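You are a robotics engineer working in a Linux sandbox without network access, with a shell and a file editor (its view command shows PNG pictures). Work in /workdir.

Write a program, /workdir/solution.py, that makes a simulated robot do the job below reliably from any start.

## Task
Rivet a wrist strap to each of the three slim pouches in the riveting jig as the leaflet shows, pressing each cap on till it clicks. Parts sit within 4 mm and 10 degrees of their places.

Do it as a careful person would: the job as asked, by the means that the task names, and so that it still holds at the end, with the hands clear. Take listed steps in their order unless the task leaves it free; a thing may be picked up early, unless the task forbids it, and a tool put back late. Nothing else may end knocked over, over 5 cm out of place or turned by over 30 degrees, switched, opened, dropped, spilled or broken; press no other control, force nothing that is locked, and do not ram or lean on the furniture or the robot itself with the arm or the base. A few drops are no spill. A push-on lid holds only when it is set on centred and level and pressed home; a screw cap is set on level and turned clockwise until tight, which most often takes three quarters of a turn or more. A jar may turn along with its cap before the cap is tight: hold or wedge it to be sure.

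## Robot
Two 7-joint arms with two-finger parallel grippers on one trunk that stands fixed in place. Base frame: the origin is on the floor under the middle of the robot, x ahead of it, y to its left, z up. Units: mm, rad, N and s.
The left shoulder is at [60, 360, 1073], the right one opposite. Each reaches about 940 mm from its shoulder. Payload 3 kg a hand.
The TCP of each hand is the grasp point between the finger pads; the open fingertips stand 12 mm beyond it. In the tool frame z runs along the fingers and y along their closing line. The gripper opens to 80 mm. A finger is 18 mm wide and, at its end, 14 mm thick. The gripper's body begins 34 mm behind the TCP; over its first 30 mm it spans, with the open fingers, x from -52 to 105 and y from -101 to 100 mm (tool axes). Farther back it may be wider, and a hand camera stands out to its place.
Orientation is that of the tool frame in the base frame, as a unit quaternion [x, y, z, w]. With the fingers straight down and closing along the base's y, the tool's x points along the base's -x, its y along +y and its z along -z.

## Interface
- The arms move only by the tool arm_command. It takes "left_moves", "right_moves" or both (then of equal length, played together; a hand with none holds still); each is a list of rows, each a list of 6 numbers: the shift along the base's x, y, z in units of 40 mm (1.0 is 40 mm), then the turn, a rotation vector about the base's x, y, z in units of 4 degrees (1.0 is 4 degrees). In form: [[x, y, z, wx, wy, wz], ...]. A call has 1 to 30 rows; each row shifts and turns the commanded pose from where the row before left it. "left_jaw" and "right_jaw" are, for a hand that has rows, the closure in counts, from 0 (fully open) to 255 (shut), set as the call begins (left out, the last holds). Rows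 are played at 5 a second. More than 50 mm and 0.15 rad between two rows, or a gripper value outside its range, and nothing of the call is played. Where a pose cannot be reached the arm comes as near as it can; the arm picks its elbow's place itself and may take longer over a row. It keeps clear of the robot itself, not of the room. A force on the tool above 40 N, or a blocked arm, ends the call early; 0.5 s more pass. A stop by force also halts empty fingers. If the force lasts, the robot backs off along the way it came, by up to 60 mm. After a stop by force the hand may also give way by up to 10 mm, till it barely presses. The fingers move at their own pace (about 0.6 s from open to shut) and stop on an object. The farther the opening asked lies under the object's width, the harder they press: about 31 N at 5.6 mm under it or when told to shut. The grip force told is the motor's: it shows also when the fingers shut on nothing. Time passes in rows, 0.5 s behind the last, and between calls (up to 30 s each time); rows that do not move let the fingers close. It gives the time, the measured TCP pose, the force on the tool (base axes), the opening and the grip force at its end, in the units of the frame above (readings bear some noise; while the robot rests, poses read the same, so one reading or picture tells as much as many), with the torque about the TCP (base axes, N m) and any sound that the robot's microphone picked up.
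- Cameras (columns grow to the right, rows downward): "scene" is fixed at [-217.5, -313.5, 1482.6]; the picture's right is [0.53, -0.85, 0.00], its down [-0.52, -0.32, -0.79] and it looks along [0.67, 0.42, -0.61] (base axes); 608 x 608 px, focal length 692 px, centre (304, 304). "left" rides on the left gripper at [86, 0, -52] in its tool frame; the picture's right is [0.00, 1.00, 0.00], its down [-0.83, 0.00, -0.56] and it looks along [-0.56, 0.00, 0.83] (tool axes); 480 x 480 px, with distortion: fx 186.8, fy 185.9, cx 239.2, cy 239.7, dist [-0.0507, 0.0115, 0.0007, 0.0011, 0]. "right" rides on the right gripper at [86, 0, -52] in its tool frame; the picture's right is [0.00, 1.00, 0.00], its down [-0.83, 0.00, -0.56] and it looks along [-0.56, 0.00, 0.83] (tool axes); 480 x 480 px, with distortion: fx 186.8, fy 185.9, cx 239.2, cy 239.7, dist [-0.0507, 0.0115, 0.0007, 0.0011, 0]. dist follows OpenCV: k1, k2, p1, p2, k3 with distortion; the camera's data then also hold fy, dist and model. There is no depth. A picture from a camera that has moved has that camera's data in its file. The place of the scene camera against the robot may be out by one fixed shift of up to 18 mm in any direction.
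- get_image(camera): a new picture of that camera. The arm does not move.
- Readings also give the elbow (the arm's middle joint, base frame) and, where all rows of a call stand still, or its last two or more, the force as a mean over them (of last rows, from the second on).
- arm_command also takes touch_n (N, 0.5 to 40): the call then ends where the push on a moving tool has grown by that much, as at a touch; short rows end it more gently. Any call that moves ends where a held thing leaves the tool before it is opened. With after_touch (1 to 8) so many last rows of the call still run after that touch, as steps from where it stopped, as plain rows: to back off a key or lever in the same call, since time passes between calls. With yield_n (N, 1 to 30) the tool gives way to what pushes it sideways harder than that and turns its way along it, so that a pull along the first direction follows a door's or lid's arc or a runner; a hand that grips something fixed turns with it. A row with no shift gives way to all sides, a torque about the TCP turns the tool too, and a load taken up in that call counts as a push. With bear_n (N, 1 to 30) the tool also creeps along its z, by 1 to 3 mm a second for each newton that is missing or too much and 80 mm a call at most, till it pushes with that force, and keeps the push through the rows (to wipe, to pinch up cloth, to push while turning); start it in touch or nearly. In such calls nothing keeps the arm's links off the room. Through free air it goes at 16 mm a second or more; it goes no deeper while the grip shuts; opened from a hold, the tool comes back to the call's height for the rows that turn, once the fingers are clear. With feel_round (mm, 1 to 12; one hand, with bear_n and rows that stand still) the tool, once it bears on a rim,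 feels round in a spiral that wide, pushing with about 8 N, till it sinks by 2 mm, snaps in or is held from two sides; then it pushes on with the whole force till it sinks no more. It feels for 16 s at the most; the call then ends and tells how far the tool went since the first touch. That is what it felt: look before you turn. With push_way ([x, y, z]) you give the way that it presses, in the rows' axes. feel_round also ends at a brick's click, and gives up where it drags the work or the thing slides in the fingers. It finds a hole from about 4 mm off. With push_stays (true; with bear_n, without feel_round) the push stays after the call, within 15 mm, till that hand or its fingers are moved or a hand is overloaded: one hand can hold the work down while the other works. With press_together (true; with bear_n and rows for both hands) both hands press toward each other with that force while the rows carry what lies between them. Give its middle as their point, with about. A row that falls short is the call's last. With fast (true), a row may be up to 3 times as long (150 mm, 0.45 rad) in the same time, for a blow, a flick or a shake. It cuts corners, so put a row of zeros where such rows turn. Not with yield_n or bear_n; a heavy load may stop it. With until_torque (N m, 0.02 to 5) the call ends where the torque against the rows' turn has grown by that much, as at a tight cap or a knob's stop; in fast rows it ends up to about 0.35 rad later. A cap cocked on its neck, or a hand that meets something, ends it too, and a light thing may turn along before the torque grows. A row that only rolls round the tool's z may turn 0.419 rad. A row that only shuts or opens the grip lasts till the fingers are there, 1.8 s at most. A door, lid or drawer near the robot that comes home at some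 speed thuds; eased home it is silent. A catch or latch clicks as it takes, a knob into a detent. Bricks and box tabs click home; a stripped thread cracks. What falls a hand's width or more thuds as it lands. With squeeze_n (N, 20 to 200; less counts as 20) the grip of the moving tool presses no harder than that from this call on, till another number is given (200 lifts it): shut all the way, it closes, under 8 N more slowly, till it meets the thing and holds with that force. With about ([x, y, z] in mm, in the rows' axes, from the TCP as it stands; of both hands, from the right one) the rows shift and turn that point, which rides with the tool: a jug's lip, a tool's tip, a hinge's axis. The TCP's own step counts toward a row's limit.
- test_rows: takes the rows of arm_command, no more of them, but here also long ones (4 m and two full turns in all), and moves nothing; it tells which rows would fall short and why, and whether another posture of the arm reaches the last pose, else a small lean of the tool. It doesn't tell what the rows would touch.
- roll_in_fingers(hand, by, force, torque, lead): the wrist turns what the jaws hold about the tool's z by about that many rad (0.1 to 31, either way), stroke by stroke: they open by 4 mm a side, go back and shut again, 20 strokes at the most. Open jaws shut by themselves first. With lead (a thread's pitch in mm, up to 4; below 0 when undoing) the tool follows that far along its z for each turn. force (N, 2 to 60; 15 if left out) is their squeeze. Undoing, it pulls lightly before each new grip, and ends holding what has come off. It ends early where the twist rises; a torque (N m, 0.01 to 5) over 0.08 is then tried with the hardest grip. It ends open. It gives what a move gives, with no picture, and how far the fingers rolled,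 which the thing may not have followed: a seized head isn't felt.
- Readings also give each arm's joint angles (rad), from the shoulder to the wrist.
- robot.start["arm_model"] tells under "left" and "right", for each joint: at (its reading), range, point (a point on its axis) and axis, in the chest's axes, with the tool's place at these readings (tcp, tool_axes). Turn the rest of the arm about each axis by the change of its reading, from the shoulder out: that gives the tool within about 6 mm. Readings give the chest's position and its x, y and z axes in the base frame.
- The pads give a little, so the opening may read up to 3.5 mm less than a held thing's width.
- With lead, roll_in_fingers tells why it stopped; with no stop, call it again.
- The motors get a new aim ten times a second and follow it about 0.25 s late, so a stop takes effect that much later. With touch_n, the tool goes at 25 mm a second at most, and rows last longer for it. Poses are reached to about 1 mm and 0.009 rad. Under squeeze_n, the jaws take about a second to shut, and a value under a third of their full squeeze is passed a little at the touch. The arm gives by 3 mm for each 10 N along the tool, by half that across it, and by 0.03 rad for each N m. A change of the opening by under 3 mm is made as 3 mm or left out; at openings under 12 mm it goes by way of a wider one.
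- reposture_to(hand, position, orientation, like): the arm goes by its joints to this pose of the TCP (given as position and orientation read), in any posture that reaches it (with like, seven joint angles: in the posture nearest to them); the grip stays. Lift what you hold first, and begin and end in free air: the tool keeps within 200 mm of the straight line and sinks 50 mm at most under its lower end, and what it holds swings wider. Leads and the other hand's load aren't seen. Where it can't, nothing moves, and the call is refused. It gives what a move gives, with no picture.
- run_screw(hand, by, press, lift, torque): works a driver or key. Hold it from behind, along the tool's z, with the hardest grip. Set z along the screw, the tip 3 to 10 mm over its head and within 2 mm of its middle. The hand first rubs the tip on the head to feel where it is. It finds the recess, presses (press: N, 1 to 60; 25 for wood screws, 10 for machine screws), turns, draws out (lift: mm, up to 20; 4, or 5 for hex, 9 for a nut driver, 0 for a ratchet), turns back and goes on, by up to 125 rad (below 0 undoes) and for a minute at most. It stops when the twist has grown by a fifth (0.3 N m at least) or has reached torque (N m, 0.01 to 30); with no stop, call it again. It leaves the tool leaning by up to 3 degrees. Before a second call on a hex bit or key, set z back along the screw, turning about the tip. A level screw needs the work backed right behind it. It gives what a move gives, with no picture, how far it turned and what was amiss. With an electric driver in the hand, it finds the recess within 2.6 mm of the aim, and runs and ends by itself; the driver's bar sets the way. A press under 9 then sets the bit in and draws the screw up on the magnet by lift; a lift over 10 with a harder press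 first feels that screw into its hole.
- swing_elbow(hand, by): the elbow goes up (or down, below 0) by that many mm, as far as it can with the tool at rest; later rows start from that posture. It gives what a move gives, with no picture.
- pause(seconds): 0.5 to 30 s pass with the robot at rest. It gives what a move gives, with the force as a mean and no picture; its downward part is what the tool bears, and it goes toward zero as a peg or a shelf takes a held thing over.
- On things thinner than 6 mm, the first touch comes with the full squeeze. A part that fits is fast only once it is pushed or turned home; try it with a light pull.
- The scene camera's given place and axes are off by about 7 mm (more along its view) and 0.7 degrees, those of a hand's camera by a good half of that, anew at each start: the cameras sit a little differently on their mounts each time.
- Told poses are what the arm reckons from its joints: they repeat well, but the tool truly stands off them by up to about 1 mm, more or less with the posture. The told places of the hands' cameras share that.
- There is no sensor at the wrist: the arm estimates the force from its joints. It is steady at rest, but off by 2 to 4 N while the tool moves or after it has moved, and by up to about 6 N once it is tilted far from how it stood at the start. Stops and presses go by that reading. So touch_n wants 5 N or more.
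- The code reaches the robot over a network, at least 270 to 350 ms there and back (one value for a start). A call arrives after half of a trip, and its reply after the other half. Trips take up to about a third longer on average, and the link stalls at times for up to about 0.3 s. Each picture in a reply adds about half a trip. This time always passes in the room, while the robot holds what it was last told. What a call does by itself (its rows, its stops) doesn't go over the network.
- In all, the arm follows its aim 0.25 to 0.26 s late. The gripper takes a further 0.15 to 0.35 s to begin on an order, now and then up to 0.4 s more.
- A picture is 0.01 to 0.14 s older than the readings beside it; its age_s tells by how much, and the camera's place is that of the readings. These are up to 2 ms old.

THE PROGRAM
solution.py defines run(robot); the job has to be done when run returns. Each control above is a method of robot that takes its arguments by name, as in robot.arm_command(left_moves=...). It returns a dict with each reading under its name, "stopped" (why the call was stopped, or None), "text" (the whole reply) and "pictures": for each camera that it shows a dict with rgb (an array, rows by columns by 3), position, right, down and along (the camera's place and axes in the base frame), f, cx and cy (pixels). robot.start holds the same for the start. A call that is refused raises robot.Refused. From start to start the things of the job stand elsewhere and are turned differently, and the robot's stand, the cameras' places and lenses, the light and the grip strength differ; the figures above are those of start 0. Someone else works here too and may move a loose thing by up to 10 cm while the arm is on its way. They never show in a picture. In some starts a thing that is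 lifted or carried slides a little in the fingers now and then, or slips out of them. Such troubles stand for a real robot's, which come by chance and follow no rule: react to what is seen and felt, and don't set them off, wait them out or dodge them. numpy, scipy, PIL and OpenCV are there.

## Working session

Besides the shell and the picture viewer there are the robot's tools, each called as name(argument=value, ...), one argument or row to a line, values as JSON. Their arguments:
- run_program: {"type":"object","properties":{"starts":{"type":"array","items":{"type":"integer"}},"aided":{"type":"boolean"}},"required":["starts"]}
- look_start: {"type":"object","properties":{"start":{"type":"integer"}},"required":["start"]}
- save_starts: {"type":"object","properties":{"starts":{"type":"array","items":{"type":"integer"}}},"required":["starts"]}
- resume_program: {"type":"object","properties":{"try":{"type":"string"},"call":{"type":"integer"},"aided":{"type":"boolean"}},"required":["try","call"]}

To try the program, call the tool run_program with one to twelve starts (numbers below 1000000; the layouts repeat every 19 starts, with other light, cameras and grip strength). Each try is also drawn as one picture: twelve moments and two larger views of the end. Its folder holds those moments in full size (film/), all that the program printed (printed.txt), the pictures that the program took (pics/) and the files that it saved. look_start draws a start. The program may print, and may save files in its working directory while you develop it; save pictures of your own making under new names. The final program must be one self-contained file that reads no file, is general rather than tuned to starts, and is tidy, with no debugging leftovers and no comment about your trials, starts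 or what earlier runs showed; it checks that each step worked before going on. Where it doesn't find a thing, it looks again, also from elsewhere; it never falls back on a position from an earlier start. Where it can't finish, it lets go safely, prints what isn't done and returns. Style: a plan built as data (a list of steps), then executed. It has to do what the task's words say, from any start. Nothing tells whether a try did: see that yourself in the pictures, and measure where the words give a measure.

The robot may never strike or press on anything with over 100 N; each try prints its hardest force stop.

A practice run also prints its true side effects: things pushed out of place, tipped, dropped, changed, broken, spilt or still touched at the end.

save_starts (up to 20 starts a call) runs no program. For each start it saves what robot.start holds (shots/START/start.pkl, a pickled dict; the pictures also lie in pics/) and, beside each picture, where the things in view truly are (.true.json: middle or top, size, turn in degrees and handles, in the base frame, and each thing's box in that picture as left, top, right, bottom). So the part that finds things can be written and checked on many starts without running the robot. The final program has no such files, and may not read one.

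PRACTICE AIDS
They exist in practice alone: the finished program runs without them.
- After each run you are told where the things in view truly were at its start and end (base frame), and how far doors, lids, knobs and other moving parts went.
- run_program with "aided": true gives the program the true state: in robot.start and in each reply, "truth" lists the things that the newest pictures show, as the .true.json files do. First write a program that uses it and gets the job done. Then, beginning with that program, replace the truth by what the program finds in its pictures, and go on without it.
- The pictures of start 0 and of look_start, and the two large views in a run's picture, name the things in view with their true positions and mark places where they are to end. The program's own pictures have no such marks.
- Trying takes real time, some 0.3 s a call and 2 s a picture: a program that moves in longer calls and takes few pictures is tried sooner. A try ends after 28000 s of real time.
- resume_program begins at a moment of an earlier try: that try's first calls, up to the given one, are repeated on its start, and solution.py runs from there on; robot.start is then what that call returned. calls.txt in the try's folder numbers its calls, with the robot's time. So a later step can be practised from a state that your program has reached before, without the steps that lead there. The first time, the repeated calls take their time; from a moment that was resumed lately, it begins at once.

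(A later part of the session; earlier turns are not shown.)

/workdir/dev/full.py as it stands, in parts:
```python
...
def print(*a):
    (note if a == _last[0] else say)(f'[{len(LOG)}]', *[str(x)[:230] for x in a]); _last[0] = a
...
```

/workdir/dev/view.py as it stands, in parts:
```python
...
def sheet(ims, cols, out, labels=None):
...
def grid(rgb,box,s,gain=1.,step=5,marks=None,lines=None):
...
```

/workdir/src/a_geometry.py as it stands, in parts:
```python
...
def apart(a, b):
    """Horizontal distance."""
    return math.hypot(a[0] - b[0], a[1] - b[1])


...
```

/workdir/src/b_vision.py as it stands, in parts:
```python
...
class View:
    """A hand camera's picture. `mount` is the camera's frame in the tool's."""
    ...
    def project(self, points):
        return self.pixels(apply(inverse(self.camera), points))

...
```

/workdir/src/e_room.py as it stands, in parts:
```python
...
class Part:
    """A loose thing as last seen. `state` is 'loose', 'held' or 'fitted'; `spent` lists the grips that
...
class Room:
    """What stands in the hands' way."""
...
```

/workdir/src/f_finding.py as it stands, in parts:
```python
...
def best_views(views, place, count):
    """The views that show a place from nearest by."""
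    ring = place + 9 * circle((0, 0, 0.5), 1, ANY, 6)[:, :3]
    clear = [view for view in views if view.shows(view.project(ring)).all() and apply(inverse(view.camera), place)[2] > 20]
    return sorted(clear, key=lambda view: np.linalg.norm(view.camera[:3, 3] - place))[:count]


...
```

```bash
cd /workdir; cat src/h_job.py
```

```text
# ---------------------------------------------------------------- the work

PARKED = (330.0, 560.0, 1000.0)
OVERVIEWS = ((380, 165), (380, 400), (380, -80))
CALIBRATION_VIEWS = (((-85, 0, 200), 0, 0), ((-60, 30, 120), -30, 15), ((-110, -30, 110), 30, 0))
LEFT_VIEWS = ((-110, 260, 280), (-110, 460, 280))
RIGHT_VIEWS = ((-190, -60, 170), (-180, -240, 170), (-180, -410, 170), (0, -410, 170), (0, -260, 170))
SURE, LIKELY = 0.5, 0.4
FIRM = 6.5
PROBES = np.array([turn(0, 0, 137.5 * k) @ (0.5 * math.sqrt(k), 0, 0) for k in range(10)])
GLINT_SHIFT = np.array([0.4, 0.2])

Fitting = namedtuple('Fitting', 'seat lookout swoop shape spread doubt least edge snug stride rounds rise seen play')
Fitting.__doc__ = """How a part goes into the jig, where its `seat` is this high over the table. It is held at
`lookout` from there, which it comes down to from `swoop` higher, and measured by its `shape`, with this `spread`,
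this `doubt` of its height and at `least` this support. Off centre it lands on an `edge` this high over the seat;
within `snug` it is in. `stride` scales the probes, of which there are so many `rounds`. The open fingers
`rise`; then it must be `seen` with this support within `play` of its place."""
FITTINGS = {
    'post': Fitting(CUP_FLOOR, (0, 0, 23), 0, lambda eye, opening: head_shape(eye), FLAT, 1.0, 0.3,
                    2.5, 1.5, 1.6, 3, 25, 0.35, 1.5),
    'pouch': Fitting(PLATE[2], (17, 0, 29), 0, gripped_flap_shape, (2, 1, 0.7, FIXED, 1, 1.5), 0.01, 0.55,
                     12.5, 3.0, 1.0, 1, 30, 0.35, 2.5),
    'tab': Fitting(PLATE[2] + FLAP_TOP, (0, -20, 22), 18, lambda eye, opening: tab_shape(eye), (1, 1, FIXED, FIXED, 4, 2), 0.4, 0.35,
                   8.7, 2.5, 1.0, 3, 25, 0.2, 2.5),
    'cap': Fitting(CAP_RESTING, (4, 0, 18), 0, lambda eye, opening: gripped_cap_shape(eye), FLAT, 0.5, 0.5,
                   2.8, 1.2, 1.0, 3, 16, 0.6, 2.0),
}


def parked(hand):
    return np.array([PARKED[0], PARKED[1] * hand.side, PARKED[2], 0, 0])


class Job:
    """The steps of the plan and what they share. `done` holds the results of the steps so far."""

    def __init__(self, robot):
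        self.left, self.right = self.hands = Hand(robot, 'left'), Hand(robot, 'right')
        self.active, self.room = None, None
        self.done, self.clicks_before = {}, {}
        self.lost, self.unsure = [], []

    @property
    def clicks(self):
        return self.left.clicks + self.right.clicks

    # ------------------------------------------------------------ moving

    def park(self, hand):
        goal = parked(hand)
        if self.room:
            self.follow(hand, self.room.route(hand, goal, hand.opening, hand.load, hand.part))
        else:
            x, y, z, yaw, tilt = hand.pose
            hand.go((min(x, 380), y, max(z, PARKED[2]), yaw, tilt), goal)
        self.active = None

    def follow(self, hand, way, opening=None):
        """Go along a way; slowly, and minding any touch, where it runs close to the leaflet or the wall."""
        for goal in way:
            poses = np.linspace(hand.pose, goal, 2 + int(apart(hand.pose, goal) / 20))
            gaps = self.room.gaps(hand, poses, hand.opening, hand.load, only_tall=True)
            for tight, run in itertools.groupby(zip(np.minimum(gaps[:-1], gaps[1:]) < 16, poses[1:]), lambda piece: piece[0]):
                options = {'step': 5, 'touch_n': 10} if tight else {'step': 20 if hand.part else 45}
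                hand.go(list(run)[-1][1], opening=opening, **options)

    def travel(self, hand, goal, opening=None):
        """Go to a pose, with the other hand out of the way. An arm that has wound itself up is unwound."""
        if self.active not in (None, hand):
            self.park(self.active)
        for last in (False, True):
            if hand.twisted:
                self.park(hand)
                hand.untwist()
            self.active = hand
            try:
                return self.follow(hand, self.room.route(hand, goal, max(hand.opening, opening or 0), hand.load, hand.part), opening)
            except Trouble:
                if last or hand.dropped or not hand.twisted:
                    raise

    def hands_for(self, place):
        """Both hands, the handier one first."""
        return sorted(self.hands, key=lambda hand: apart(hand.shoulder, place) - 120 * (hand is self.active))

    def anvil(self, station):
        return self.room.jig @ level(ANVIL_X, ANVIL_YS[station], ANVIL_TOP)

    def able(self, station):
        """The hands that can work at a station."""
        return [hand for hand in self.hands if reach_margin(hand, np.r_[apply(self.anvil(station), (70, 0, 0)), 0, 0]) > 25]

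    # ------------------------------------------------------------ looking

    def find_jig(self):
        for hand in self.hands:
            self.park(hand)
        for x, y in OVERVIEWS:
            self.left.go((x, y, PARKED[2], 0, 0))
            view = self.left.look()
            view.mount = NOMINAL_MOUNT @ nudge(locate_fingers(view).x)
            for found in spot_jig(view):
                self.room, self.active = Room(found.frame), self.left
                return
        raise Trouble('the jig is not in sight')

    def calibrate_camera(self, name):
        """The left hand also fixes the jig's place; the right one is then made to agree with it."""
        hand, views = getattr(self, name), []
        for (x, y, z), yaw, tilt in CALIBRATION_VIEWS:
            place = apply(self.room.jig, (x, y * hand.side - 70 * (hand is self.right), z))
            self.travel(hand, camera_pose(place, yaw * hand.side, tilt), OPEN)
            views.append(hand.look())
        found = calibrate(hand, views, views, self.room.jig)
        note('calibrated', name, found.frame[:3, 3], found.support)
        if found.support < 0.45:
            raise Trouble(f'the {name} camera does not make out the jig')
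        if hand is self.left:
            self.room.jig = found.frame
        else:
            shift = self.room.jig[:3, 3] - found.frame[:3, 3]
            hand.offset, hand.bias = hand.offset + shift, hand.bias + shift

    def look_over(self, places):
        """Pictures from above these places, or from as near to them as a hand gets."""
        views = []
        for place in places:
            for back, hand in itertools.product((0, 40, 80, 120, 160), self.hands_for(place)):
                pose = camera_pose(place - (back, 0, 0), 0)
                if self.room.allows(hand, pose, OPEN, tall=25):
                    self.travel(hand, pose, OPEN)
                    views.append(hand.look())
                    break
        return views

    def look_closely(self, place, height, backs, count):
        """Up to so many pictures of a place, each from another side."""
        for hand in self.hands_for(place):
            poses, rays = [], []
            for back, yaw in itertools.product(backs, (0, 45, -45, 90, -90, 20, -20)):
                ray = turn(0, 0, yaw) @ (-back, 0, height)
                pose = camera_pose(place + ray, yaw)
                if len(poses) < count and all(unit(ray) @ other < 0.9 for other in rays) \
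                        and not behind_leaflet(place + ray, place, self.room.jig) and self.room.allows(hand, pose, 30, low=8):
                    poses.append(pose)
                    rays.append(unit(ray))
            if poses:
                break
        views = []
        for pose in poses:
            self.travel(hand, pose, 30)
            views.append(hand.look())
        return views

    def examine(self, name, guess, views=(), least=SURE):
        """The frame of a part whose mark is near a guess, or None if there is none. Where the given
        pictures leave a doubt, closer ones are taken."""
        kind = KINDS[name]
        views = best_views(views, guess[:3, 3], 3)
        if len(views) > 1 and name == 'post':
            found = kind.settle(views, guess)
            if found.support > 0.6 and lean_of(found.frame) < 1:
                return found.frame
        views = self.look_closely(guess[:3, 3], kind.height, kind.backs, kind.views)
        found = kind.settle(views, guess) if views else Found(guess, 0)
        note('examined', name, guess[:3, 3], '->', found.frame[:3, 3], round(yaw_of(found.frame)), round(lean_of(found.frame)), found.support)
        return found.frame if found.support >= least else None

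    def missing(self, name):
        return max(0, len(ANVIL_YS) - sum(part.kind == name and not part.doubted for part in self.room.parts))

    def gather(self, name, views):
        """Examine what looks like a part of this kind in the pictures, till none is missing."""
        for guess in KINDS[name].spot(views, self.room)[:self.missing(name) + 6]:
            known = [footprint(part)[:3, 3] for part in self.room.parts if part.kind == name]
            if self.missing(name) and all(apart(mark, guess.frame[:3, 3]) > 12 for mark in known):
                place = self.examine(name, guess.frame, views)
                if place is not None:
                    self.room.parts.append(Part(name, place))

    def find_pouches(self):
        self.gather('pouch', self.look_over(apply(self.room.jig, LEFT_VIEWS)))

    def find_small_parts(self):
        room = self.room
        views = self.look_over(apply(room.jig, RIGHT_VIEWS))
        for guess in spot_board(views, room.jig)[:room.board is None]:
            room.board = locate(views, board_shape, guess.frame, (3, 3, FIXED, FIXED, FIXED, 2), 0, (5, 4, 3, 2, 1.5)).frame
            for y in BOARD_ROWS:
                room.parts += [Part('tab', room.board @ level(TAB_X, y, TAB_Z)), Part('cap', room.board @ level(CAP_X, y, CAP_Z))]
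        if room.board is None:
            raise Trouble('the board is not in sight')
        self.gather('post', views)

    def search(self, name, last=None):
        """Look for a part that is missing: round where it last was, then all over the table."""
        height = 260 if name == 'pouch' else 170
        shifts = () if last is None else ((-110, 60), (-110, -60), (-10, -60), (-10, 60))
        nearby = [np.r_[last[:2] + shift, self.room.table + height] for shift in shifts]
        everywhere = apply(self.room.jig, [(x, y, height) for y in span(560, -400, -160) for x in (-180, 0)])
        for places in (nearby, everywhere):
            if self.missing(name) and len(places):
                self.gather(name, self.look_over(places))

    def lose(self, part):
        self.room.parts.remove(part)
        self.lost.append(part)

    def find_again(self, part, least=SURE):
        """Take a closer look at where a part should be. Tells whether it is there."""
        place = self.examine(part.kind, footprint(part), least=least)
        if place is None:
            self.lose(part)
        else:
            part.frame = place
        return place is not None

    # ------------------------------------------------------------ handling

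    def pick(self, part, hand, grip):
        """Look at the part once more from above the grip, then take it and lift it."""
        room, kind, before = self.room, KINDS[part.kind], part.frame
        hover = room.way_out(hand, grip.pose, grip.opening, (), part)[-1]
        self.travel(hand, hover, grip.opening)
        upright = lean_of(part.frame) < 10
        found = locate([hand.look()], kind.shape, part.frame, kind.spread if upright else (0.7, 0.7, 0.7, FIXED, FIXED, FIXED), 4 * upright)
        if found.support >= LIKELY:
            part.frame = found.frame
        elif self.find_again(part) and apart(part.position, before[:3, 3]) < 3 and part.frame[:3, 2] @ before[:3, 2] > 0.97:
            part.frame = frame(part.position, before[:3, :3]) if part.kind in ('post', 'cap') else part.frame
            self.travel(hand, hover, grip.opening)
        else:
            raise Trouble(f'a {part.kind} was no longer where it had been')
        change = part.frame @ inverse(before)
        pose = np.r_[apply(change, grip.pose[:3])[:2], grip.pose[2], grip.pose[3] + yaw_of(change), grip.pose[4]]
        way = room.way_out(hand, pose, grip.opening, (), part)
        part.spent.append((hand, pose))
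        part.doubted = len(part.spent) > 1
        if not way:
            raise Trouble(f'no room round the {part.kind}')
        hand.move(*way[::-1], step=5, touch_n=8)
        if np.linalg.norm(hand.pose[:3] - pose[:3]) > 2.5:
            raise Trouble(f'the fingers met something beside the {part.kind}')
        hand.set_jaws(0 if part.kind == 'post' else grip.width - FIRM, 4)
        if abs(hand.opening - grip.width) > 2 + 0.03 * grip.width and not (part.kind == 'post' and grip.grade and 2 < hand.opening < 14):
            hand.set_jaws(grip.opening)
            self.follow(hand, way[1:])
            self.find_again(part)
            raise Trouble(f'the fingers did not get the {part.kind}')
        hand.take(part, grip, kind.centre)
        part.spent, part.doubted = [], False
        self.follow(hand, (room.way_out(hand, hand.pose, hand.opening, hand.load, part) or way)[1:])

    def release(self, hand, place, rise=25):
        """Open the fingers and draw them up from the part, which should now lie at this place."""
        part = hand.give_up()
        part.frame = place
        hand.set_jaws(hand.grip.opening + 2)
        hand.go(raised(hand.pose, rise), step=8)
        return part

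    def set_down(self, hand, able):
        """Put what the hand holds on a free spot and see how it came to lie."""
        pose, rest = choose_rest(self.room, hand, self.hands_for(hand.pose), able)
        self.travel(hand, raised(pose, 25))
        hand.move(raised(pose, -6), step=1.5, touch_n=6)
        self.find_again(self.release(hand, rest))

    def choose(self, name, station, doubted):
        """The loose part of a kind that is easiest to get for a station, with its hand and grip; else None."""
        parts = [part for part in self.room.parts if (part.kind, part.state, part.doubted) == (name, 'loose', doubted)]
        parts.sort(key=lambda part: apart(part.position, self.anvil(station)[:3, 3]))
        for limit, part in itertools.product((5, 15, math.inf), parts):
            choice = choose_grip(self.room, part, self.hands_for(part.position), self.able(station), limit, part.spent)
            if choice:
                return (part, *choice)
        for part in parts:
            part.doubted = True
        return None

    def fetch(self, name, station):
        """Get a part of this kind into a hand, gripped as the jig needs it."""
        for _ in range(6):
            self.recover()
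            choice = self.choose(name, station, False)
            if not choice:
                self.search(name)
                choice = self.choose(name, station, False) or self.choose(name, station, True)
            if not choice:
                raise Trouble(f'no {name} can be got at')
            part, hand, grip = choice
            note('grip', name, part.position, hand.name, grip)
            self.pick(part, hand, grip)
            if grip.grade == 0:
                return hand
            self.set_down(hand, self.able(station))
        raise Trouble(f'no good grip on a {name}')

    def undo(self, name, station):
        """Note that a part has to be fitted anew."""
        part = self.done.pop((name, station))
        part.state = 'loose'
        self.unsure.append(part)

    def recover(self):
        """Clear up after trouble: put down what is still in the fingers and look for what is gone."""
        for hand in self.hands:
            if hand.dropped:
                self.lose(hand.give_up())
            elif hand.part:
                self.set_down(hand, self.hands)
        while self.unsure:
            self.find_again(self.unsure.pop())
        while self.lost:
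            part = self.lost.pop()
            self.search(part.kind, footprint(part)[:3, 3])

    # ------------------------------------------------------------ assembling

    def over(self, hand, place):
        """The pose that brings the held part's origin to a place, square to the jig."""
        twist = wrap(yaw_of(hand.tool @ hand.held) - hand.pose[3]) if hand.part.kind in ('pouch', 'tab') else 0
        return pose_at(place, hand.held[:3, 3], yaw_of(self.room.jig) - twist)

    def remeasure(self, hand, view, fitting, height_known):
        """Find in a picture how the part sits in the fingers. The picture gives only the line on
        which it lies; unless its height is known, take the point nearest to where it was thought to be."""
        guess = view.tool @ hand.held
        found = locate([view], lambda eye: fitting.shape(eye, view.opening), guess, fitting.spread, 3)
        if found.support < fitting.least:
            raise Trouble(f'the {hand.part.kind} does not sit in the fingers as it should')
        ray = found.frame[:3, 3] - view.camera[:3, 3]
        weighted = ray / np.square((0.5, 0.5, 0.01 if height_known else fitting.doubt))
        found.frame[:3, 3] -= ray * (weighted @ (found.frame - guess)[:3, 3]) / (weighted @ ray)
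        hand.held = inverse(view.tool) @ found.frame

    def height_over(self, hand, place):
        """How far the held part, where the fingers have it, is above this height."""
        height = hand.pose[2] - inverse(hand.held)[2, 3] - place[2]
        note('height', hand.part.kind, round(height, 1), 'off', apply(hand.tool, hand.held[:3, 3])[:2] - place[:2], hand.name)
        return height

    def thread(self, hand, seat, fitting):
        """Lower the held part to its seat; where it lands on an edge, try again close by. Tells whether
        it came down. If not, the touches have shown how high it sits in the fingers."""
        edge, heights = fitting.edge, []
        hand.go(self.over(hand, seat + (0, 0, edge + 8)), step=8)
        for probe in PROBES * fitting.stride:
            hand.go(self.over(hand, seat + probe + (0, 0, max([edge, *heights]) + 3)), step=2)
            hand.move(self.over(hand, seat + probe - (0, 0, 3)), step=1.2, touch_n=5)
            height = self.height_over(hand, seat)
            if fitting.snug <= height < edge - 4:
                hand.move(raised(hand.pose, -edge / 2), step=1, touch_n=7)
                height = self.height_over(hand, seat)
            if height < fitting.snug:
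                return True
            heights.append(height)
            hand.go(raised(hand.pose, max(edge, *heights) + 3 - height), step=5)
        hand.go(raised(hand.pose, 8), step=5)
        hand.held[2, 3] += (np.median(heights) - edge) * (fitting.rounds > 1)
        return False

    def leave(self, hand, place, fitting):
        """Let go of the held part and make sure that it lies in its place."""
        def in_place(found):
            return apart(found[:3, 3], place[:3, 3]) < fitting.play and lean_of(found) < 8 and (
                part.kind in ('post', 'cap') or abs(yaw_of(inverse(place) @ found)) < 6)

        part = self.release(hand, place, fitting.rise)
        found = locate([hand.look()], KINDS[part.kind].shape, place, KINDS[part.kind].spread)
        if not (found.support >= fitting.seen and in_place(found.frame) or self.find_again(part, fitting.seen) and in_place(part.frame)):
            raise Trouble(f'the {part.kind} does not lie in its place')
        part.state = 'fitted'
        return part

    def sight(self, view, name, station):
        """Where in a picture a station takes this part: the anvil's cup, or else the post."""
        anvil = self.anvil(station)
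        if name == 'post':
            return locate([view], anvil_shape, anvil, FLAT, 3).frame[:2, 3]
        post = self.done['post', station].frame
        if name != 'pouch':
            low = PLATE[2] + FLAP_TOP + TAB_THICK * (name == 'cap') - CUP_FLOOR
            found = locate([view], lambda eye: stem_shape(eye, low), post, (0.6, 0.6, FIXED, FIXED, FIXED, FIXED), 0, (2.5, 1.5, 1.5))
        elif cup_is_empty(view, anvil):
            self.undo('post', station)
            raise Trouble('the post is no longer in its anvil')
        else:
            found = locate([view], post_shape, post, FLAT)
        return found.frame[:2, 3] + GLINT_SHIFT

    def fit_part(self, name, station):
        """Fetch a part, measure it in the fingers and against the station, lower it there and leave it."""
        hand, fitting = self.fetch(name, station), FITTINGS[name]
        seat = np.r_[self.anvil(station)[:2, 3], self.room.table + fitting.seat]
        self.clicks_before[station] = self.clicks
        for count in range(fitting.rounds):
            self.travel(hand, self.over(hand, seat + fitting.lookout + (0, 0, fitting.swoop)))
            if fitting.swoop:
                hand.go(self.over(hand, seat + fitting.lookout), step=10)
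            view = hand.look()
            seat[:2] = self.sight(view, name, station)
            self.remeasure(hand, view, fitting, count > 0)
            if self.thread(hand, seat, fitting):
                return self.leave(hand, level(*seat, yaw_of(self.room.jig)), fitting)
        raise Trouble(f'the {name} does not go into its place')

    def press_cap(self, station):
        cap = self.done['cap', station]
        hand = [hand for hand in self.hands_for(cap.position) if hand in self.able(station)][0]
        top = pose_at(cap.position + (0, 0, CAP_PROFILE[-1][1]), (0, 0, FINGERTIP), yaw_of(self.room.jig))
        self.travel(hand, raised(top, 7), 0)
        hand.set_jaws(0)
        hand.move(raised(top, -4), step=1, touch_n=5)
        note('press touch', hand.pose[2] - self.room.table)
        pushed = 0.0
        while self.clicks == self.clicks_before[station] and pushed < 24 and hand.reading('force')[2] < 32:
            hand.send([(0, 0, -1.5 / 40, 0, 0, 0), STILL])
            pushed += 1.5
        note('pressed', self.clicks - self.clicks_before[station], pushed, hand.reading('force'))
        hand.send([(0, 0, (pushed + 16) / 160, 0, 0, 0)] * 4)
        if self.clicks == self.clicks_before[station]:
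            self.undo('cap', station)
            raise Trouble('the cap did not click')

    def clear_hands(self):
        if self.active:
            self.park(self.active)
```

```bash
cd /workdir; cat src/y_plan.py dev/inject.py dev/full.py dev/rec.py dev/mkdrops.py; cat dev/lib.py dev/ov.py
```

```text
# ---------------------------------------------------------------- the plan

Step = namedtuple('Step', 'key title action arguments needs')
Step.__doc__ = """`key` names the step's result; `needs` is the key of an earlier step."""
STATIONS = {2: 'left', 1: 'middle', 0: 'right'}
TRIES = 6


def fit_step(name, station, title, needs):
    return Step((name, station), title.format(STATIONS[station]), Job.fit_part, (name, station), needs)


PLAN = [
    Step('jig', 'find the jig', Job.find_jig, (), None),
    Step('left camera', 'calibrate the left camera', Job.calibrate_camera, ('left',), 'jig'),
    Step('pouches', 'find the pouches', Job.find_pouches, (), 'left camera'),
    Step('right camera', 'calibrate the right camera', Job.calibrate_camera, ('right',), 'pouches'),
    Step('small parts', 'find the posts, tabs and caps', Job.find_small_parts, (), 'right camera'),
    *[fit_step('post', n, 'set a post into the {} anvil', 'small parts') for n in STATIONS],
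    *[fit_step('pouch', n, 'lay a pouch over the {} post', ('post', n)) for n in STATIONS],
    *[fit_step('tab', n, 'lay a strap tab over the {} post', ('pouch', n)) for n in STATIONS],
    *[step for n in STATIONS for step in (
        fit_step('cap', n, 'set a cap on the {} post', ('tab', n)),
        Step(('rivet', n), f'press the {STATIONS[n]} cap till it clicks', Job.press_cap, (n,), ('cap', n)))],
    Step('clear', 'clear the hands', Job.clear_hands, (), None),
]


def next_step(job, failures):
    """The first step that can be done now. One that has failed three times waits for the others."""
    ready = [step for step in PLAN if step.key not in job.done and failures[step.key] < TRIES and step.needs in (None, *job.done)]
    return min(ready, key=lambda step: failures[step.key] // 3, default=None)


def attempt(job, robot, step):
    """Do a step; tells whether it worked."""
    job.done.pop('clear', None)
    try:
        job.recover()
        job.done[step.key] = step.action(job, *step.arguments)
    except (Trouble, robot.Refused, ValueError, cv2.error) as trouble:
        print(f'{step.title}: {trouble}')
    return step.key in job.done


def run(robot):
    job, failures = Job(robot), Counter()
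    while step := next_step(job, failures):
        failures[step.key] += not attempt(job, robot, step)
    for hand in job.hands:
        hand.let_go()
    undone = [step.title for step in PLAN if step.key not in job.done]
    print('Not done: ' + '; '.join(undone) if undone else 'All three straps are riveted.')
# development only: lets a carried part go now and then, to exercise the recovery
import zlib
CHANCE = {'post': 0.25, 'pouch': 0.4, 'tab': 0.45, 'cap': 0.5}
_take, _send = Hand.take, Hand.send
_state = {'rng': None, 'left': None, 'count': Counter()}
def take(self, part, grip, centre):
    _take(self, part, grip, centre)
    if _state['rng'] is None:
        _state['rng'] = np.random.default_rng(zlib.crc32(np.asarray(self.robot.start['pictures']['scene']['rgb']).tobytes()))
    rng = _state['rng']
    _state['left'] = int(rng.integers(2, 26)) if rng.random() < CHANCE[part.kind] and _state['count'][part.kind] < 2 and not getattr(part, 'fell', 0) and grip.grade == 0 else None
def send(self, rows, opening=None, **options):
    if self.part and _state['left'] is not None and np.abs(rows).max() > 0.1 and options.get('touch_n', 10) == 10:
        k = _state['left']
        if k < len(rows):
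            _state['left'] = None; _state['count'][self.part.kind] += 1
            if k: _send(self, rows[:k], opening, **options)
            shut = 0 if self.part.kind == 'post' else self.grip.width - FIRM
            _send(self, (list(rows[k:k + 3]) + [STILL] * 3)[:4], self.grip.width + 9)
            _send(self, [STILL] * 3, shut)
            here = self.pose
            near = sorted((t for t in self.robot.truth or [] if self.part.kind in t['name'] and 'size' in t), key=lambda t: apart(t['centre'], here))
            say(f'[{len(LOG)}] INJECTED', self.part.kind, here[:3].round().tolist(), [(t['centre'], t['yaw'], t['tilt']) for t in near[:1]])
            return 'the held thing left the tool'
        _state['left'] -= len(rows)
    return _send(self, rows, opening, **options)
Hand.take, Hand.send = take, send
_run = run
_attempt = attempt
def attempt(job, robot, step):
    note('==', step.title, f'(call {len(LOG)})')
    if job.room: ROOMS.append(dict(call=len(LOG), jig=job.room.jig, board=job.room.board, parts=[(p.kind, p.frame, p.state) for p in job.room.parts], hands=[(h.pose, h.mount, h.offset, h.bias) for h in job.hands]))
    return _attempt(job, robot, step)
_last = [None]
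def print(*a):
    (note if a == _last[0] else say)(f'[{len(LOG)}]', *[str(x)[:230] for x in a]); _last[0] = a
def body(r):
    t0 = time.time()
    try:
        _run(r)
    finally:
        say('calls', len(LOG), 'pictures', sum(e[0] == 'get_image' for e in LOG), 'sim', LOG[-1][2].get('time_s'), 'real', round(time.time() - t0))
def run(robot): dev_run(robot, body)


# ======== development only
import pickle, time, traceback
np.set_printoptions(precision=2, suppress=True, linewidth=220)
LOG, FITS, ROOMS = [], [], []
import builtins
NOTES = open('notes.txt', 'w')
def say(*a): builtins.print(*a); builtins.print(*a, file=NOTES, flush=True)
def note(*a): builtins.print(*a, file=NOTES, flush=True)
class Recorder:
    def __init__(self, robot):
        self._r = robot; self.start = robot.start; self.Refused = robot.Refused
        self.truth = robot.start.get('truth'); LOG.append(('start', {}, dict(robot.start))); self.verbose = True
    def __getattr__(self, name):
        def call(**kw):
            rep = getattr(self._r, name)(**kw)
            LOG.append((name, kw, dict(rep)))
            if rep.get('truth'): self.truth = rep['truth']
            if name == 'get_image':
                for p in rep['pictures'].values(): p['index'] = len(LOG) - 1
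            elif name != 'test_rows' and (self.verbose or rep.get('stopped')):
                h = kw.get('hand') or ('right' if 'right_moves' in kw else 'left')
                extra = {k: v for k, v in rep.items() if not k.startswith(('left', 'right', 'chest')) and k not in ('time_s', 'text', 'pictures', 'stopped', 'truth')}
                opts = {k: v for k, v in kw.items() if 'moves' not in k}
                note(f'  #{len(LOG)-1} t={rep["time_s"]} {h[0]}', rep[h + '_position'], 'F', rep[h + '_force'], 'w', rep[h + '_gripper_width'], opts or '', (rep['stopped'] or '')[:150], {k[:25]: str(v)[:200] for k, v in extra.items() if not k.startswith('stop')} or '')
            return rep
        return call
    def things(self, word):
        return [t for t in self.truth if word in t['name'] and 'size' in t]
_View_init = View.__init__
def _init(self, picture, mount, opening):
    _View_init(self, picture, mount, opening); self.index = picture.get('index', 0)
View.__init__ = _init
_locate = locate
def locate(views, shape, guess, spread, *a, **k):
    f = _locate(views, shape, guess, spread, *a, **k)
    FITS.append(dict(views=[(v.index, v.mount, v.opening) for v in views], shape=shape.__name__, outline=shape(apply(inverse(f.frame), views[0].camera[:3, 3])), tools=[v.tool for v in views], guess=guess, spread=spread, a=a, k=k, frame=f.frame, support=f.support))
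    note(f'  fit{len(FITS)-1} {shape.__name__} pics {[v.index for v in views]} at', f.frame[:3, 3], f'yaw {yaw_of(f.frame):.1f} lean {lean_of(f.frame):.1f} moved', f.frame[:3, 3] - guess[:3, 3], f'support {f.support:.2f}')
    return f
def dev_run(robot, body):
    rec = Recorder(robot)
    try:
        body(rec)
    except Exception:
        say(traceback.format_exc())
    finally:
        pickle.dump(dict(log=LOG, fits=FITS, rooms=ROOMS), open('log.pkl', 'wb'))
# events: after each slip, the pictures that followed (with hands' calibration), the room and the truth
from ov import *
import glob,re,os
os.makedirs('/workdir/tmp/drops',exist_ok=True)
for d in sorted(sum((glob.glob(f'/workdir/runs/{p}*') for p in sys.argv[1:]),[])):
    D=pickle.load(open(d+'/log.pkl','rb')); L=D['log']
    ev=sorted({(int(m[1]),m[2]) for l in open(d+'/notes.txt') for m in [re.match(r'\[(\d+)\] INJECTED (\w+)',l) or re.match(r'\[(\d+)\].*the (\w+) slipped out',l)] if m})
    ev=[e for k,e in enumerate(ev) if not (k and e[0]-ev[k-1][0]<4)]
    fake=type('R',(),{'start':L[0][2]})(); hands={n:Hand(fake,n) for n in ('left','right')}
    for call,kind in ev:
        R=[r for r in D['rooms'] if r['call']<=call+2][-1]
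        for h,(pose,m,off,bias) in zip(hands.values(),R['hands']): h.mount,h.offset=m,off
        mv=[e for e in L[:call] if e[0]=='arm_command'][-1]; name='right' if 'right_moves' in mv[1] else 'left'; at=np.array(mv[2][name+'_position'])
        pics=[];truth=None
        for i in range(call,min(call+60,len(L))):
            n,kw,r=L[i]
            if n=='arm_command': last=r
            if n=='arm_command' and kw.get('touch_n')==8: break
            if n=='get_image' and len(pics)<10:
                h=hands[kw['camera']]; p=r['pictures'][h.name]; v=View(p,h.mount,last[h.name+'_gripper_width']); v.tool[:3,3]+=h.offset-h.setback*np.array(p['along'])
                pics.append((p,h.mount,v.opening,v.tool))
                if len(pics)<=4:
                    c=[t for t in r['truth'] if kind in t['name'] and 'size' in t]
                    truth=(truth or [])+[t for t in c if all(np.linalg.norm(np.subtract(t['centre'],u['centre']))>3 for u in truth or [])]
        pickle.dump(dict(kind=kind,at=at,pics=pics,truth=truth,room=R,hand=name,start=L[0][2]),open(f'/workdir/tmp/drops/{kind}_{d.split("start")[1]}_{call}.pkl','wb'))
        print(d[-2:],call,kind,at,len(pics),[(t['centre'],t['tilt']) for t in sorted(truth or [],key=lambda t:apart(t['centre'],at))[:2]])
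import glob as _g
for _f in sorted(_g.glob('/workdir/src/[a-y]_*.py')):
    exec(compile(open(_f).read(), _f, 'exec'))
import pickle
from view import *
np.set_printoptions(precision=2,suppress=True,linewidth=200)
def overlay(view, items, box=None, s=5, gain=1.5, pad=12):
    marks=[]
    for k,(outline,placed) in enumerate(items):
        uv,n=trace(view,outline,placed)
        ok=view.shows(uv)
        marks+= [(u,v,[(255,0,0),(0,255,0),(255,255,0),(0,255,255)][k%4] if o else (255,0,255)) for (u,v),o in zip(uv,ok)]
    if box is None:
        a=np.array([m[:2] for m in marks]); c=(a.min(0)+a.max(0))/2; r=int((a.max(0)-a.min(0)).max()/2+pad)
        box=(int(c[0]-r),int(c[1]-r),int(c[0]+r),int(c[1]+r))
        if s>50: s=s/(2*r)
    import view as V
    return V.grid(view.rgb,box,s,gain,0,marks)
grid=lambda *r: np.array(list(itertools.product(*r)),float)
def ray(v,u,w):
    K=np.array([[v.focal[0],0,v.centre[0]],[0,v.focal[1],v.centre[1]],[0,0,1.]])
    n=cv2.undistortPointsIter(np.array([[[u,w]]],float),K,np.array(v.dist),None,None,(3,30,1e-9))[0,0]
    return v.camera[:3,3],unit(v.camera[:3,:3]@np.r_[n,1])
def onplane(v,u,w,axis,val):
    o,d=ray(v,u,w); return o+d*(val-o[axis])/d[axis]
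def cross2(a,b):
    (o,d),(p,e)=a,b; t=np.linalg.solve(np.c_[d[:2],-e[:2]],(p-o)[:2]); return (o+d*t[0])[:2]
from lib import *
import sys,glob
def getlog(run):
    return pickle.load(open(sorted(glob.glob(f'/workdir/runs/{run}*/log.pkl'))[0],'rb'))
def getview(D,i,mount,opening,tool=None):
    P=D['log'][i][2]['pictures']; v=View(list(P.values())[0],mount,opening); v.index=i
    if tool is not None: v.tool=tool
    return v
def fitpics(D,ks,size=310,gain=1.5,first=False):
    ims=[];lab=[]
    for k in ks:
        f=D['fits'][k]
        for n,(i,m,o) in enumerate(f['views'][:1 if first else 9]):
            v=getview(D,i,m,o,f['tools'][n]); placed=inverse(v.camera)@f['frame']
            out=globals()[f['shape']](inverse(placed)[:3,3]) if n else f['outline']
            ims.append(overlay(v,[(out,placed)],None,size,gain)); lab.append(f"{k} {f['shape']} pic{i} {f['support']:.2f}")
    return ims,lab
if __name__=='__main__':
    D=getlog(sys.argv[1]); ks=[int(a) for a in sys.argv[2:]] or range(len(D['fits']))
    ims,lab=fitpics(D,ks); sheet(ims,5,'a.png',lab)
```

```bash
cd /workdir/dev; cat view.py | head -40; cat > dl.py <<'E'
from ov import *
import os
def load(name):
    D=pickle.load(open(f'/workdir/tmp/drops/{name}.pkl','rb'))
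    views=[]
    for p,m,o,t in D['pics']:
        v=View(p,m,o); v.tool=t; views.append(v)
    R=D['room']; room=Room(R['jig']); room.board=R['board']
    for k,f,s in R['parts']:
        p=Part(k,f); p.state=s; room.parts.append(p)
    D['views']=views; D['roomo']=room
    return D
def names(kind): return sorted(os.path.basename(f)[:-4] for f in glob.glob(f'/workdir/tmp/drops/{kind}_*.pkl'))
E
python - <<'E'
import sys; sys.path.insert(0,'/workdir/dev')
from dl import *
for n in names('tab')+names('cap'):
    D=load(n); print(n,D['at'].round(),D['hand'],len(D['views']),D['room']['jig'][:3,3].round(), [(t['name'],t['centre'],t['yaw'],t['tilt']) for t in sorted(D['truth'] or [],key=lambda t:apart(t['centre'],D['at']))[:1]], [(k,s) for k,f,s in D['room']['parts'] if k==D['kind']])
print(D['truth'][0])
E
```

```text
import pickle, sys, numpy as np
from PIL import Image, ImageDraw
def load(run): 
    import glob
    return pickle.load(open(glob.glob(f'/workdir/runs/{run:03d}_*/log.pkl')[0],'rb'))
def pic(L,i):
    return list(L[i]['pictures'].values())[0]
def sheet(ims, cols, out, labels=None):
    ims=[Image.fromarray(i) if isinstance(i,np.ndarray) else i for i in ims]
    w=max(i.size[0] for i in ims); h=max(i.size[1] for i in ims)
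    W=Image.new('RGB',(w*cols,h*((len(ims)+cols-1)//cols)))
    d=ImageDraw.Draw(W)
    for k,i in enumerate(ims):
        W.paste(i,((k%cols)*w,(k//cols)*h))
        if labels: d.text(((k%cols)*w+3,(k//cols)*h+3),str(labels[k]),fill=(255,255,0))
    W.save('/workdir/tmp/'+out)
def crop(rgb,box,s,gain=1.):
    im=Image.fromarray(np.clip(rgb*gain,0,255).astype(np.uint8)).crop(box)
    return im.resize((int(im.size[0]*s),int(im.size[1]*s)),Image.BICUBIC)
def grid(rgb,box,s,gain=1.,step=5,marks=None,lines=None):
    im=crop(rgb,box,s,gain); d=ImageDraw.Draw(im)
    f=lambda u,v:((u+.5-box[0])*s,(v+.5-box[1])*s)
    if step:
        for u in range((box[0]//step+1)*step,box[2],step):
            x=f(u,0)[0]; d.line([(x,0),(x,6)],fill=(255,255,0))
            if u%(2*step)==0: d.text((x-8,8),str(u),fill=(255,255,0))
        for v in range((box[1]//step+1)*step,box[3],step):
            y=f(0,v)[1]; d.line([(0,y),(6,y)],fill=(255,255,0))
            if v%(2*step)==0: d.text((8,y-5),str(v),fill=(255,255,0))
    for m in (marks if marks is not None else []):
        x,y=f(*m[:2]); d.ellipse([x-1,y-1,x+1,y+1],fill=(255,0,0) if len(m)<3 else m[2])
    for l in (lines or []):
        d.line([f(*p) for p in l],fill=(0,255,0))
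    return im
tab_81_223 [ 430. -123.  813.] right 9 [465. 115. 740.] [('short strap tab', [415.0, -168.0, 752.0], 178.0, 1)] [('tab', 'fitted'), ('tab', 'held'), ('tab', 'loose')]
tab_81_250 [419.  95. 813.] right 10 [465. 115. 740.] [('short strap tab', [398.0, 56.0, 779.0], 179.0, 16)] [('tab', 'fitted'), ('tab', 'held'), ('tab', 'loose')]
tab_82_270 [504. -90. 813.] left 10 [515. 165. 740.] [('short strap tab', [490.0, -91.0, 763.0], 180.0, 0)] [('tab', 'held'), ('tab', 'loose'), ('tab', 'loose')]
tab_82_388 [468. 240. 797.] left 10 [515. 165. 740.] [('short strap tab', [448.0, 240.0, 764.0], -179.0, 5)] [('tab', 'held'), ('tab', 'loose')]
tab_82_504 [481.  84. 814.] left 10 [515. 165. 740.] [('short strap tab', [466.0, 41.0, 753.0], -179.0, 1)] [('tab', 'held')]
tab_83_265 [490. -30. 814.] right 10 [516.  65. 741.] [('short strap tab', [475.0, -69.0, 753.0], -180.0, 2)] [('tab', 'held'), ('tab', 'loose'), ('tab', 'loose')]
tab_83_390 [470.  64. 792.] right 10 [516.  65. 741.] [('short strap tab', [447.0, 49.0, 764.0], 179.0, 4)] [('tab', 'held'), ('tab', 'loose'), ('tab', 'fitted')]
tab_85_287 [ 525. -163.  814.] left 10 [616. 115. 740.] [('short strap tab', [504.0, -162.0, 763.0], 174.0, 0)] [('tab', 'fitted'), ('tab', 'held'), ('tab', 'loose')]
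tab_85_394 [537. -98. 813.] left 10 [616. 115. 740.] [('short strap tab', [515.0, -129.0, 752.0], 175.0, 2)] [('tab', 'fitted'), ('tab', 'held')]
tab_86_213 [557.  48. 816.] left 10 [566. 165. 741.] [('short strap tab', [545.0, 6.0, 748.0], 174.0, 14)] [('tab', 'held'), ('tab', 'loose'), ('tab', 'loose')]
tab_86_338 [519. 165. 791.] right 10 [566. 165. 741.] [('short strap tab', [499.0, 159.0, 772.0], 180.0, 4)] [('tab', 'fitted'), ('tab', 'held')]
cap_83_739 [487.  46. 797.] right 7 [516.  65. 741.] [('rivet cap', [491.0, 17.0, 754.0], -92.0, 0)] [('cap', 'held'), ('cap', 'loose'), ('cap', 'loose')]
cap_83_764 [482.  89. 796.] left 10 [516.  65. 741.] [('rivet cap', [484.0, 54.0, 769.0], -85.0, 23)] [('cap', 'loose'), ('cap', 'loose'), ('cap', 'held')]
cap_84_294 [473. -34. 796.] right 7 [466. 165. 740.] [('rivet cap', [494.0, -82.0, 753.0], -87.0, 0)] [('cap', 'fitted'), ('cap', 'held'), ('cap', 'loose')]
cap_84_315 [425.  69. 799.] right 7 [466. 165. 740.] [('rivet cap', [435.0, 64.0, 769.0], -117.0, 144)] [('cap', 'fitted'), ('cap', 'loose'), ('cap', 'held')]
{'name': 'rivet cap', 'centre': [420.0, 165.0, 770.0], 'size': [13.0, 13.0, 7.0], 'yaw': -87.0, 'tilt': 0, 'foot_top_z': [767.0, 774.0]}
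```

```bash
cd /workdir/dev; cat t50.py | head -30; python t50.py 027 post head_shape 2>&1 | tail -22
```

```text
import glob,re,sys,numpy as np
np.set_printoptions(precision=2,suppress=True,linewidth=200)
kind,shape=sys.argv[2],sys.argv[3]
for d in sorted(glob.glob(f'/workdir/runs/{sys.argv[1]}*')):
    out=[];prev=''
    for l in open(d+'/notes.txt'):
        m=re.match(r'  fit\d+ (\S+) pics \[\d+\] at .* moved \[\s*(\S+)\s+(\S+)\s+(\S+)\s*\]',l)
        if m: last=(m[1],float(m[2]),float(m[3])); new=True
        m=re.match(r'height (\w+) (\S+) off \[\s*(\S+)\s+(\S+)\s*\] (\w+)',l)
        if m and m[1]==kind:
            if new: out.append([last,m[5][0],[]]); new=False
            out[-1][2].append([float(m[k]) for k in (2,3,4)])
    for last,h,p in out:
        p=np.array(p); b=p[p[:,0].argmin()]
        print(d[-2:],h,'moved',last[1:],'n',len(p),'best h %.1f off %.1f %.1f'%tuple(b),'others',np.median(np.sort(p[:,0])[1:]).round(1) if len(p)>1 else '')
81 r moved (-0.11, -0.25) n 3 best h -0.3 off -0.2 -1.1 others 2.2
81 r moved (-0.05, 0.04) n 1 best h -0.3 off 0.4 0.1 others 
81 r moved (0.06, -0.09) n 1 best h -0.1 off 0.4 0.1 others 
82 l moved (-0.58, -0.18) n 2 best h 1.0 off -0.1 1.1 others 3.0
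82 r moved (0.72, -0.1) n 1 best h -1.1 off 0.5 0.0 others 
82 r moved (-0.21, -0.06) n 1 best h -0.8 off 0.1 -0.0 others 
83 r moved (0.76, 0.09) n 1 best h -1.1 off -0.3 0.1 others 
83 r moved (0.24, 0.08) n 1 best h -0.3 off 0.2 0.1 others 
83 r moved (0.67, 0.2) n 1 best h -0.5 off 0.3 0.1 others 
84 l moved (0.66, -0.1) n 1 best h 0.0 off 0.1 -0.1 others 
84 r moved (-0.22, -0.05) n 1 best h 1.2 off 0.3 0.3 others 
84 r moved (-0.06, -0.39) n 1 best h -0.0 off 0.1 -0.1 others 
85 l moved (0.27, -0.24) n 1 best h -0.0 off -0.1 -0.1 others 
85 l moved (0.73, -0.24) n 1 best h -0.0 off 0.9 0.3 others 
85 r moved (1.36, -0.12) n 5 best h 0.6 off -0.9 0.0 others 3.0
86 l moved (-0.44, -0.52) n 1 best h -0.6 off -0.1 -0.2 others 
86 r moved (0.76, -0.2) n 1 best h -0.6 off 0.1 -0.5 others 
86 r moved (2.14, 0.44) n 10 best h 1.5 off -0.2 0.2 others 4.3
86 r moved (0.55, -0.69) n 1 best h -0.5 off 0.1 0.2 others 
```

```bash
cd /workdir/dev; cat > dv.py <<'E'
from dl import *
import view as V
ims=[];lab=[]
for n in names(sys.argv[1]):
    D=load(n); t=sorted(D['truth'],key=lambda t:apart(t['centre'],D['at']))[0]; c=np.array(t['centre'],float)
    vs=best_views(D['views'][:4],c,2)
    for v in vs[:int(sys.argv[3])]:
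        uv=v.project(c); r=int(sys.argv[2])
        ims.append(V.grid(v.rgb,(int(uv[0]-r),int(uv[1]-r),int(uv[0]+r),int(uv[1]+r)),320/(2*r),1.4,0)); lab.append(f"{n} z{c[2]} t{t['tilt']}")
sheet(ims,4,'a.png',lab)
E
python dv.py tab 75 1
```

```text
(no output)
```

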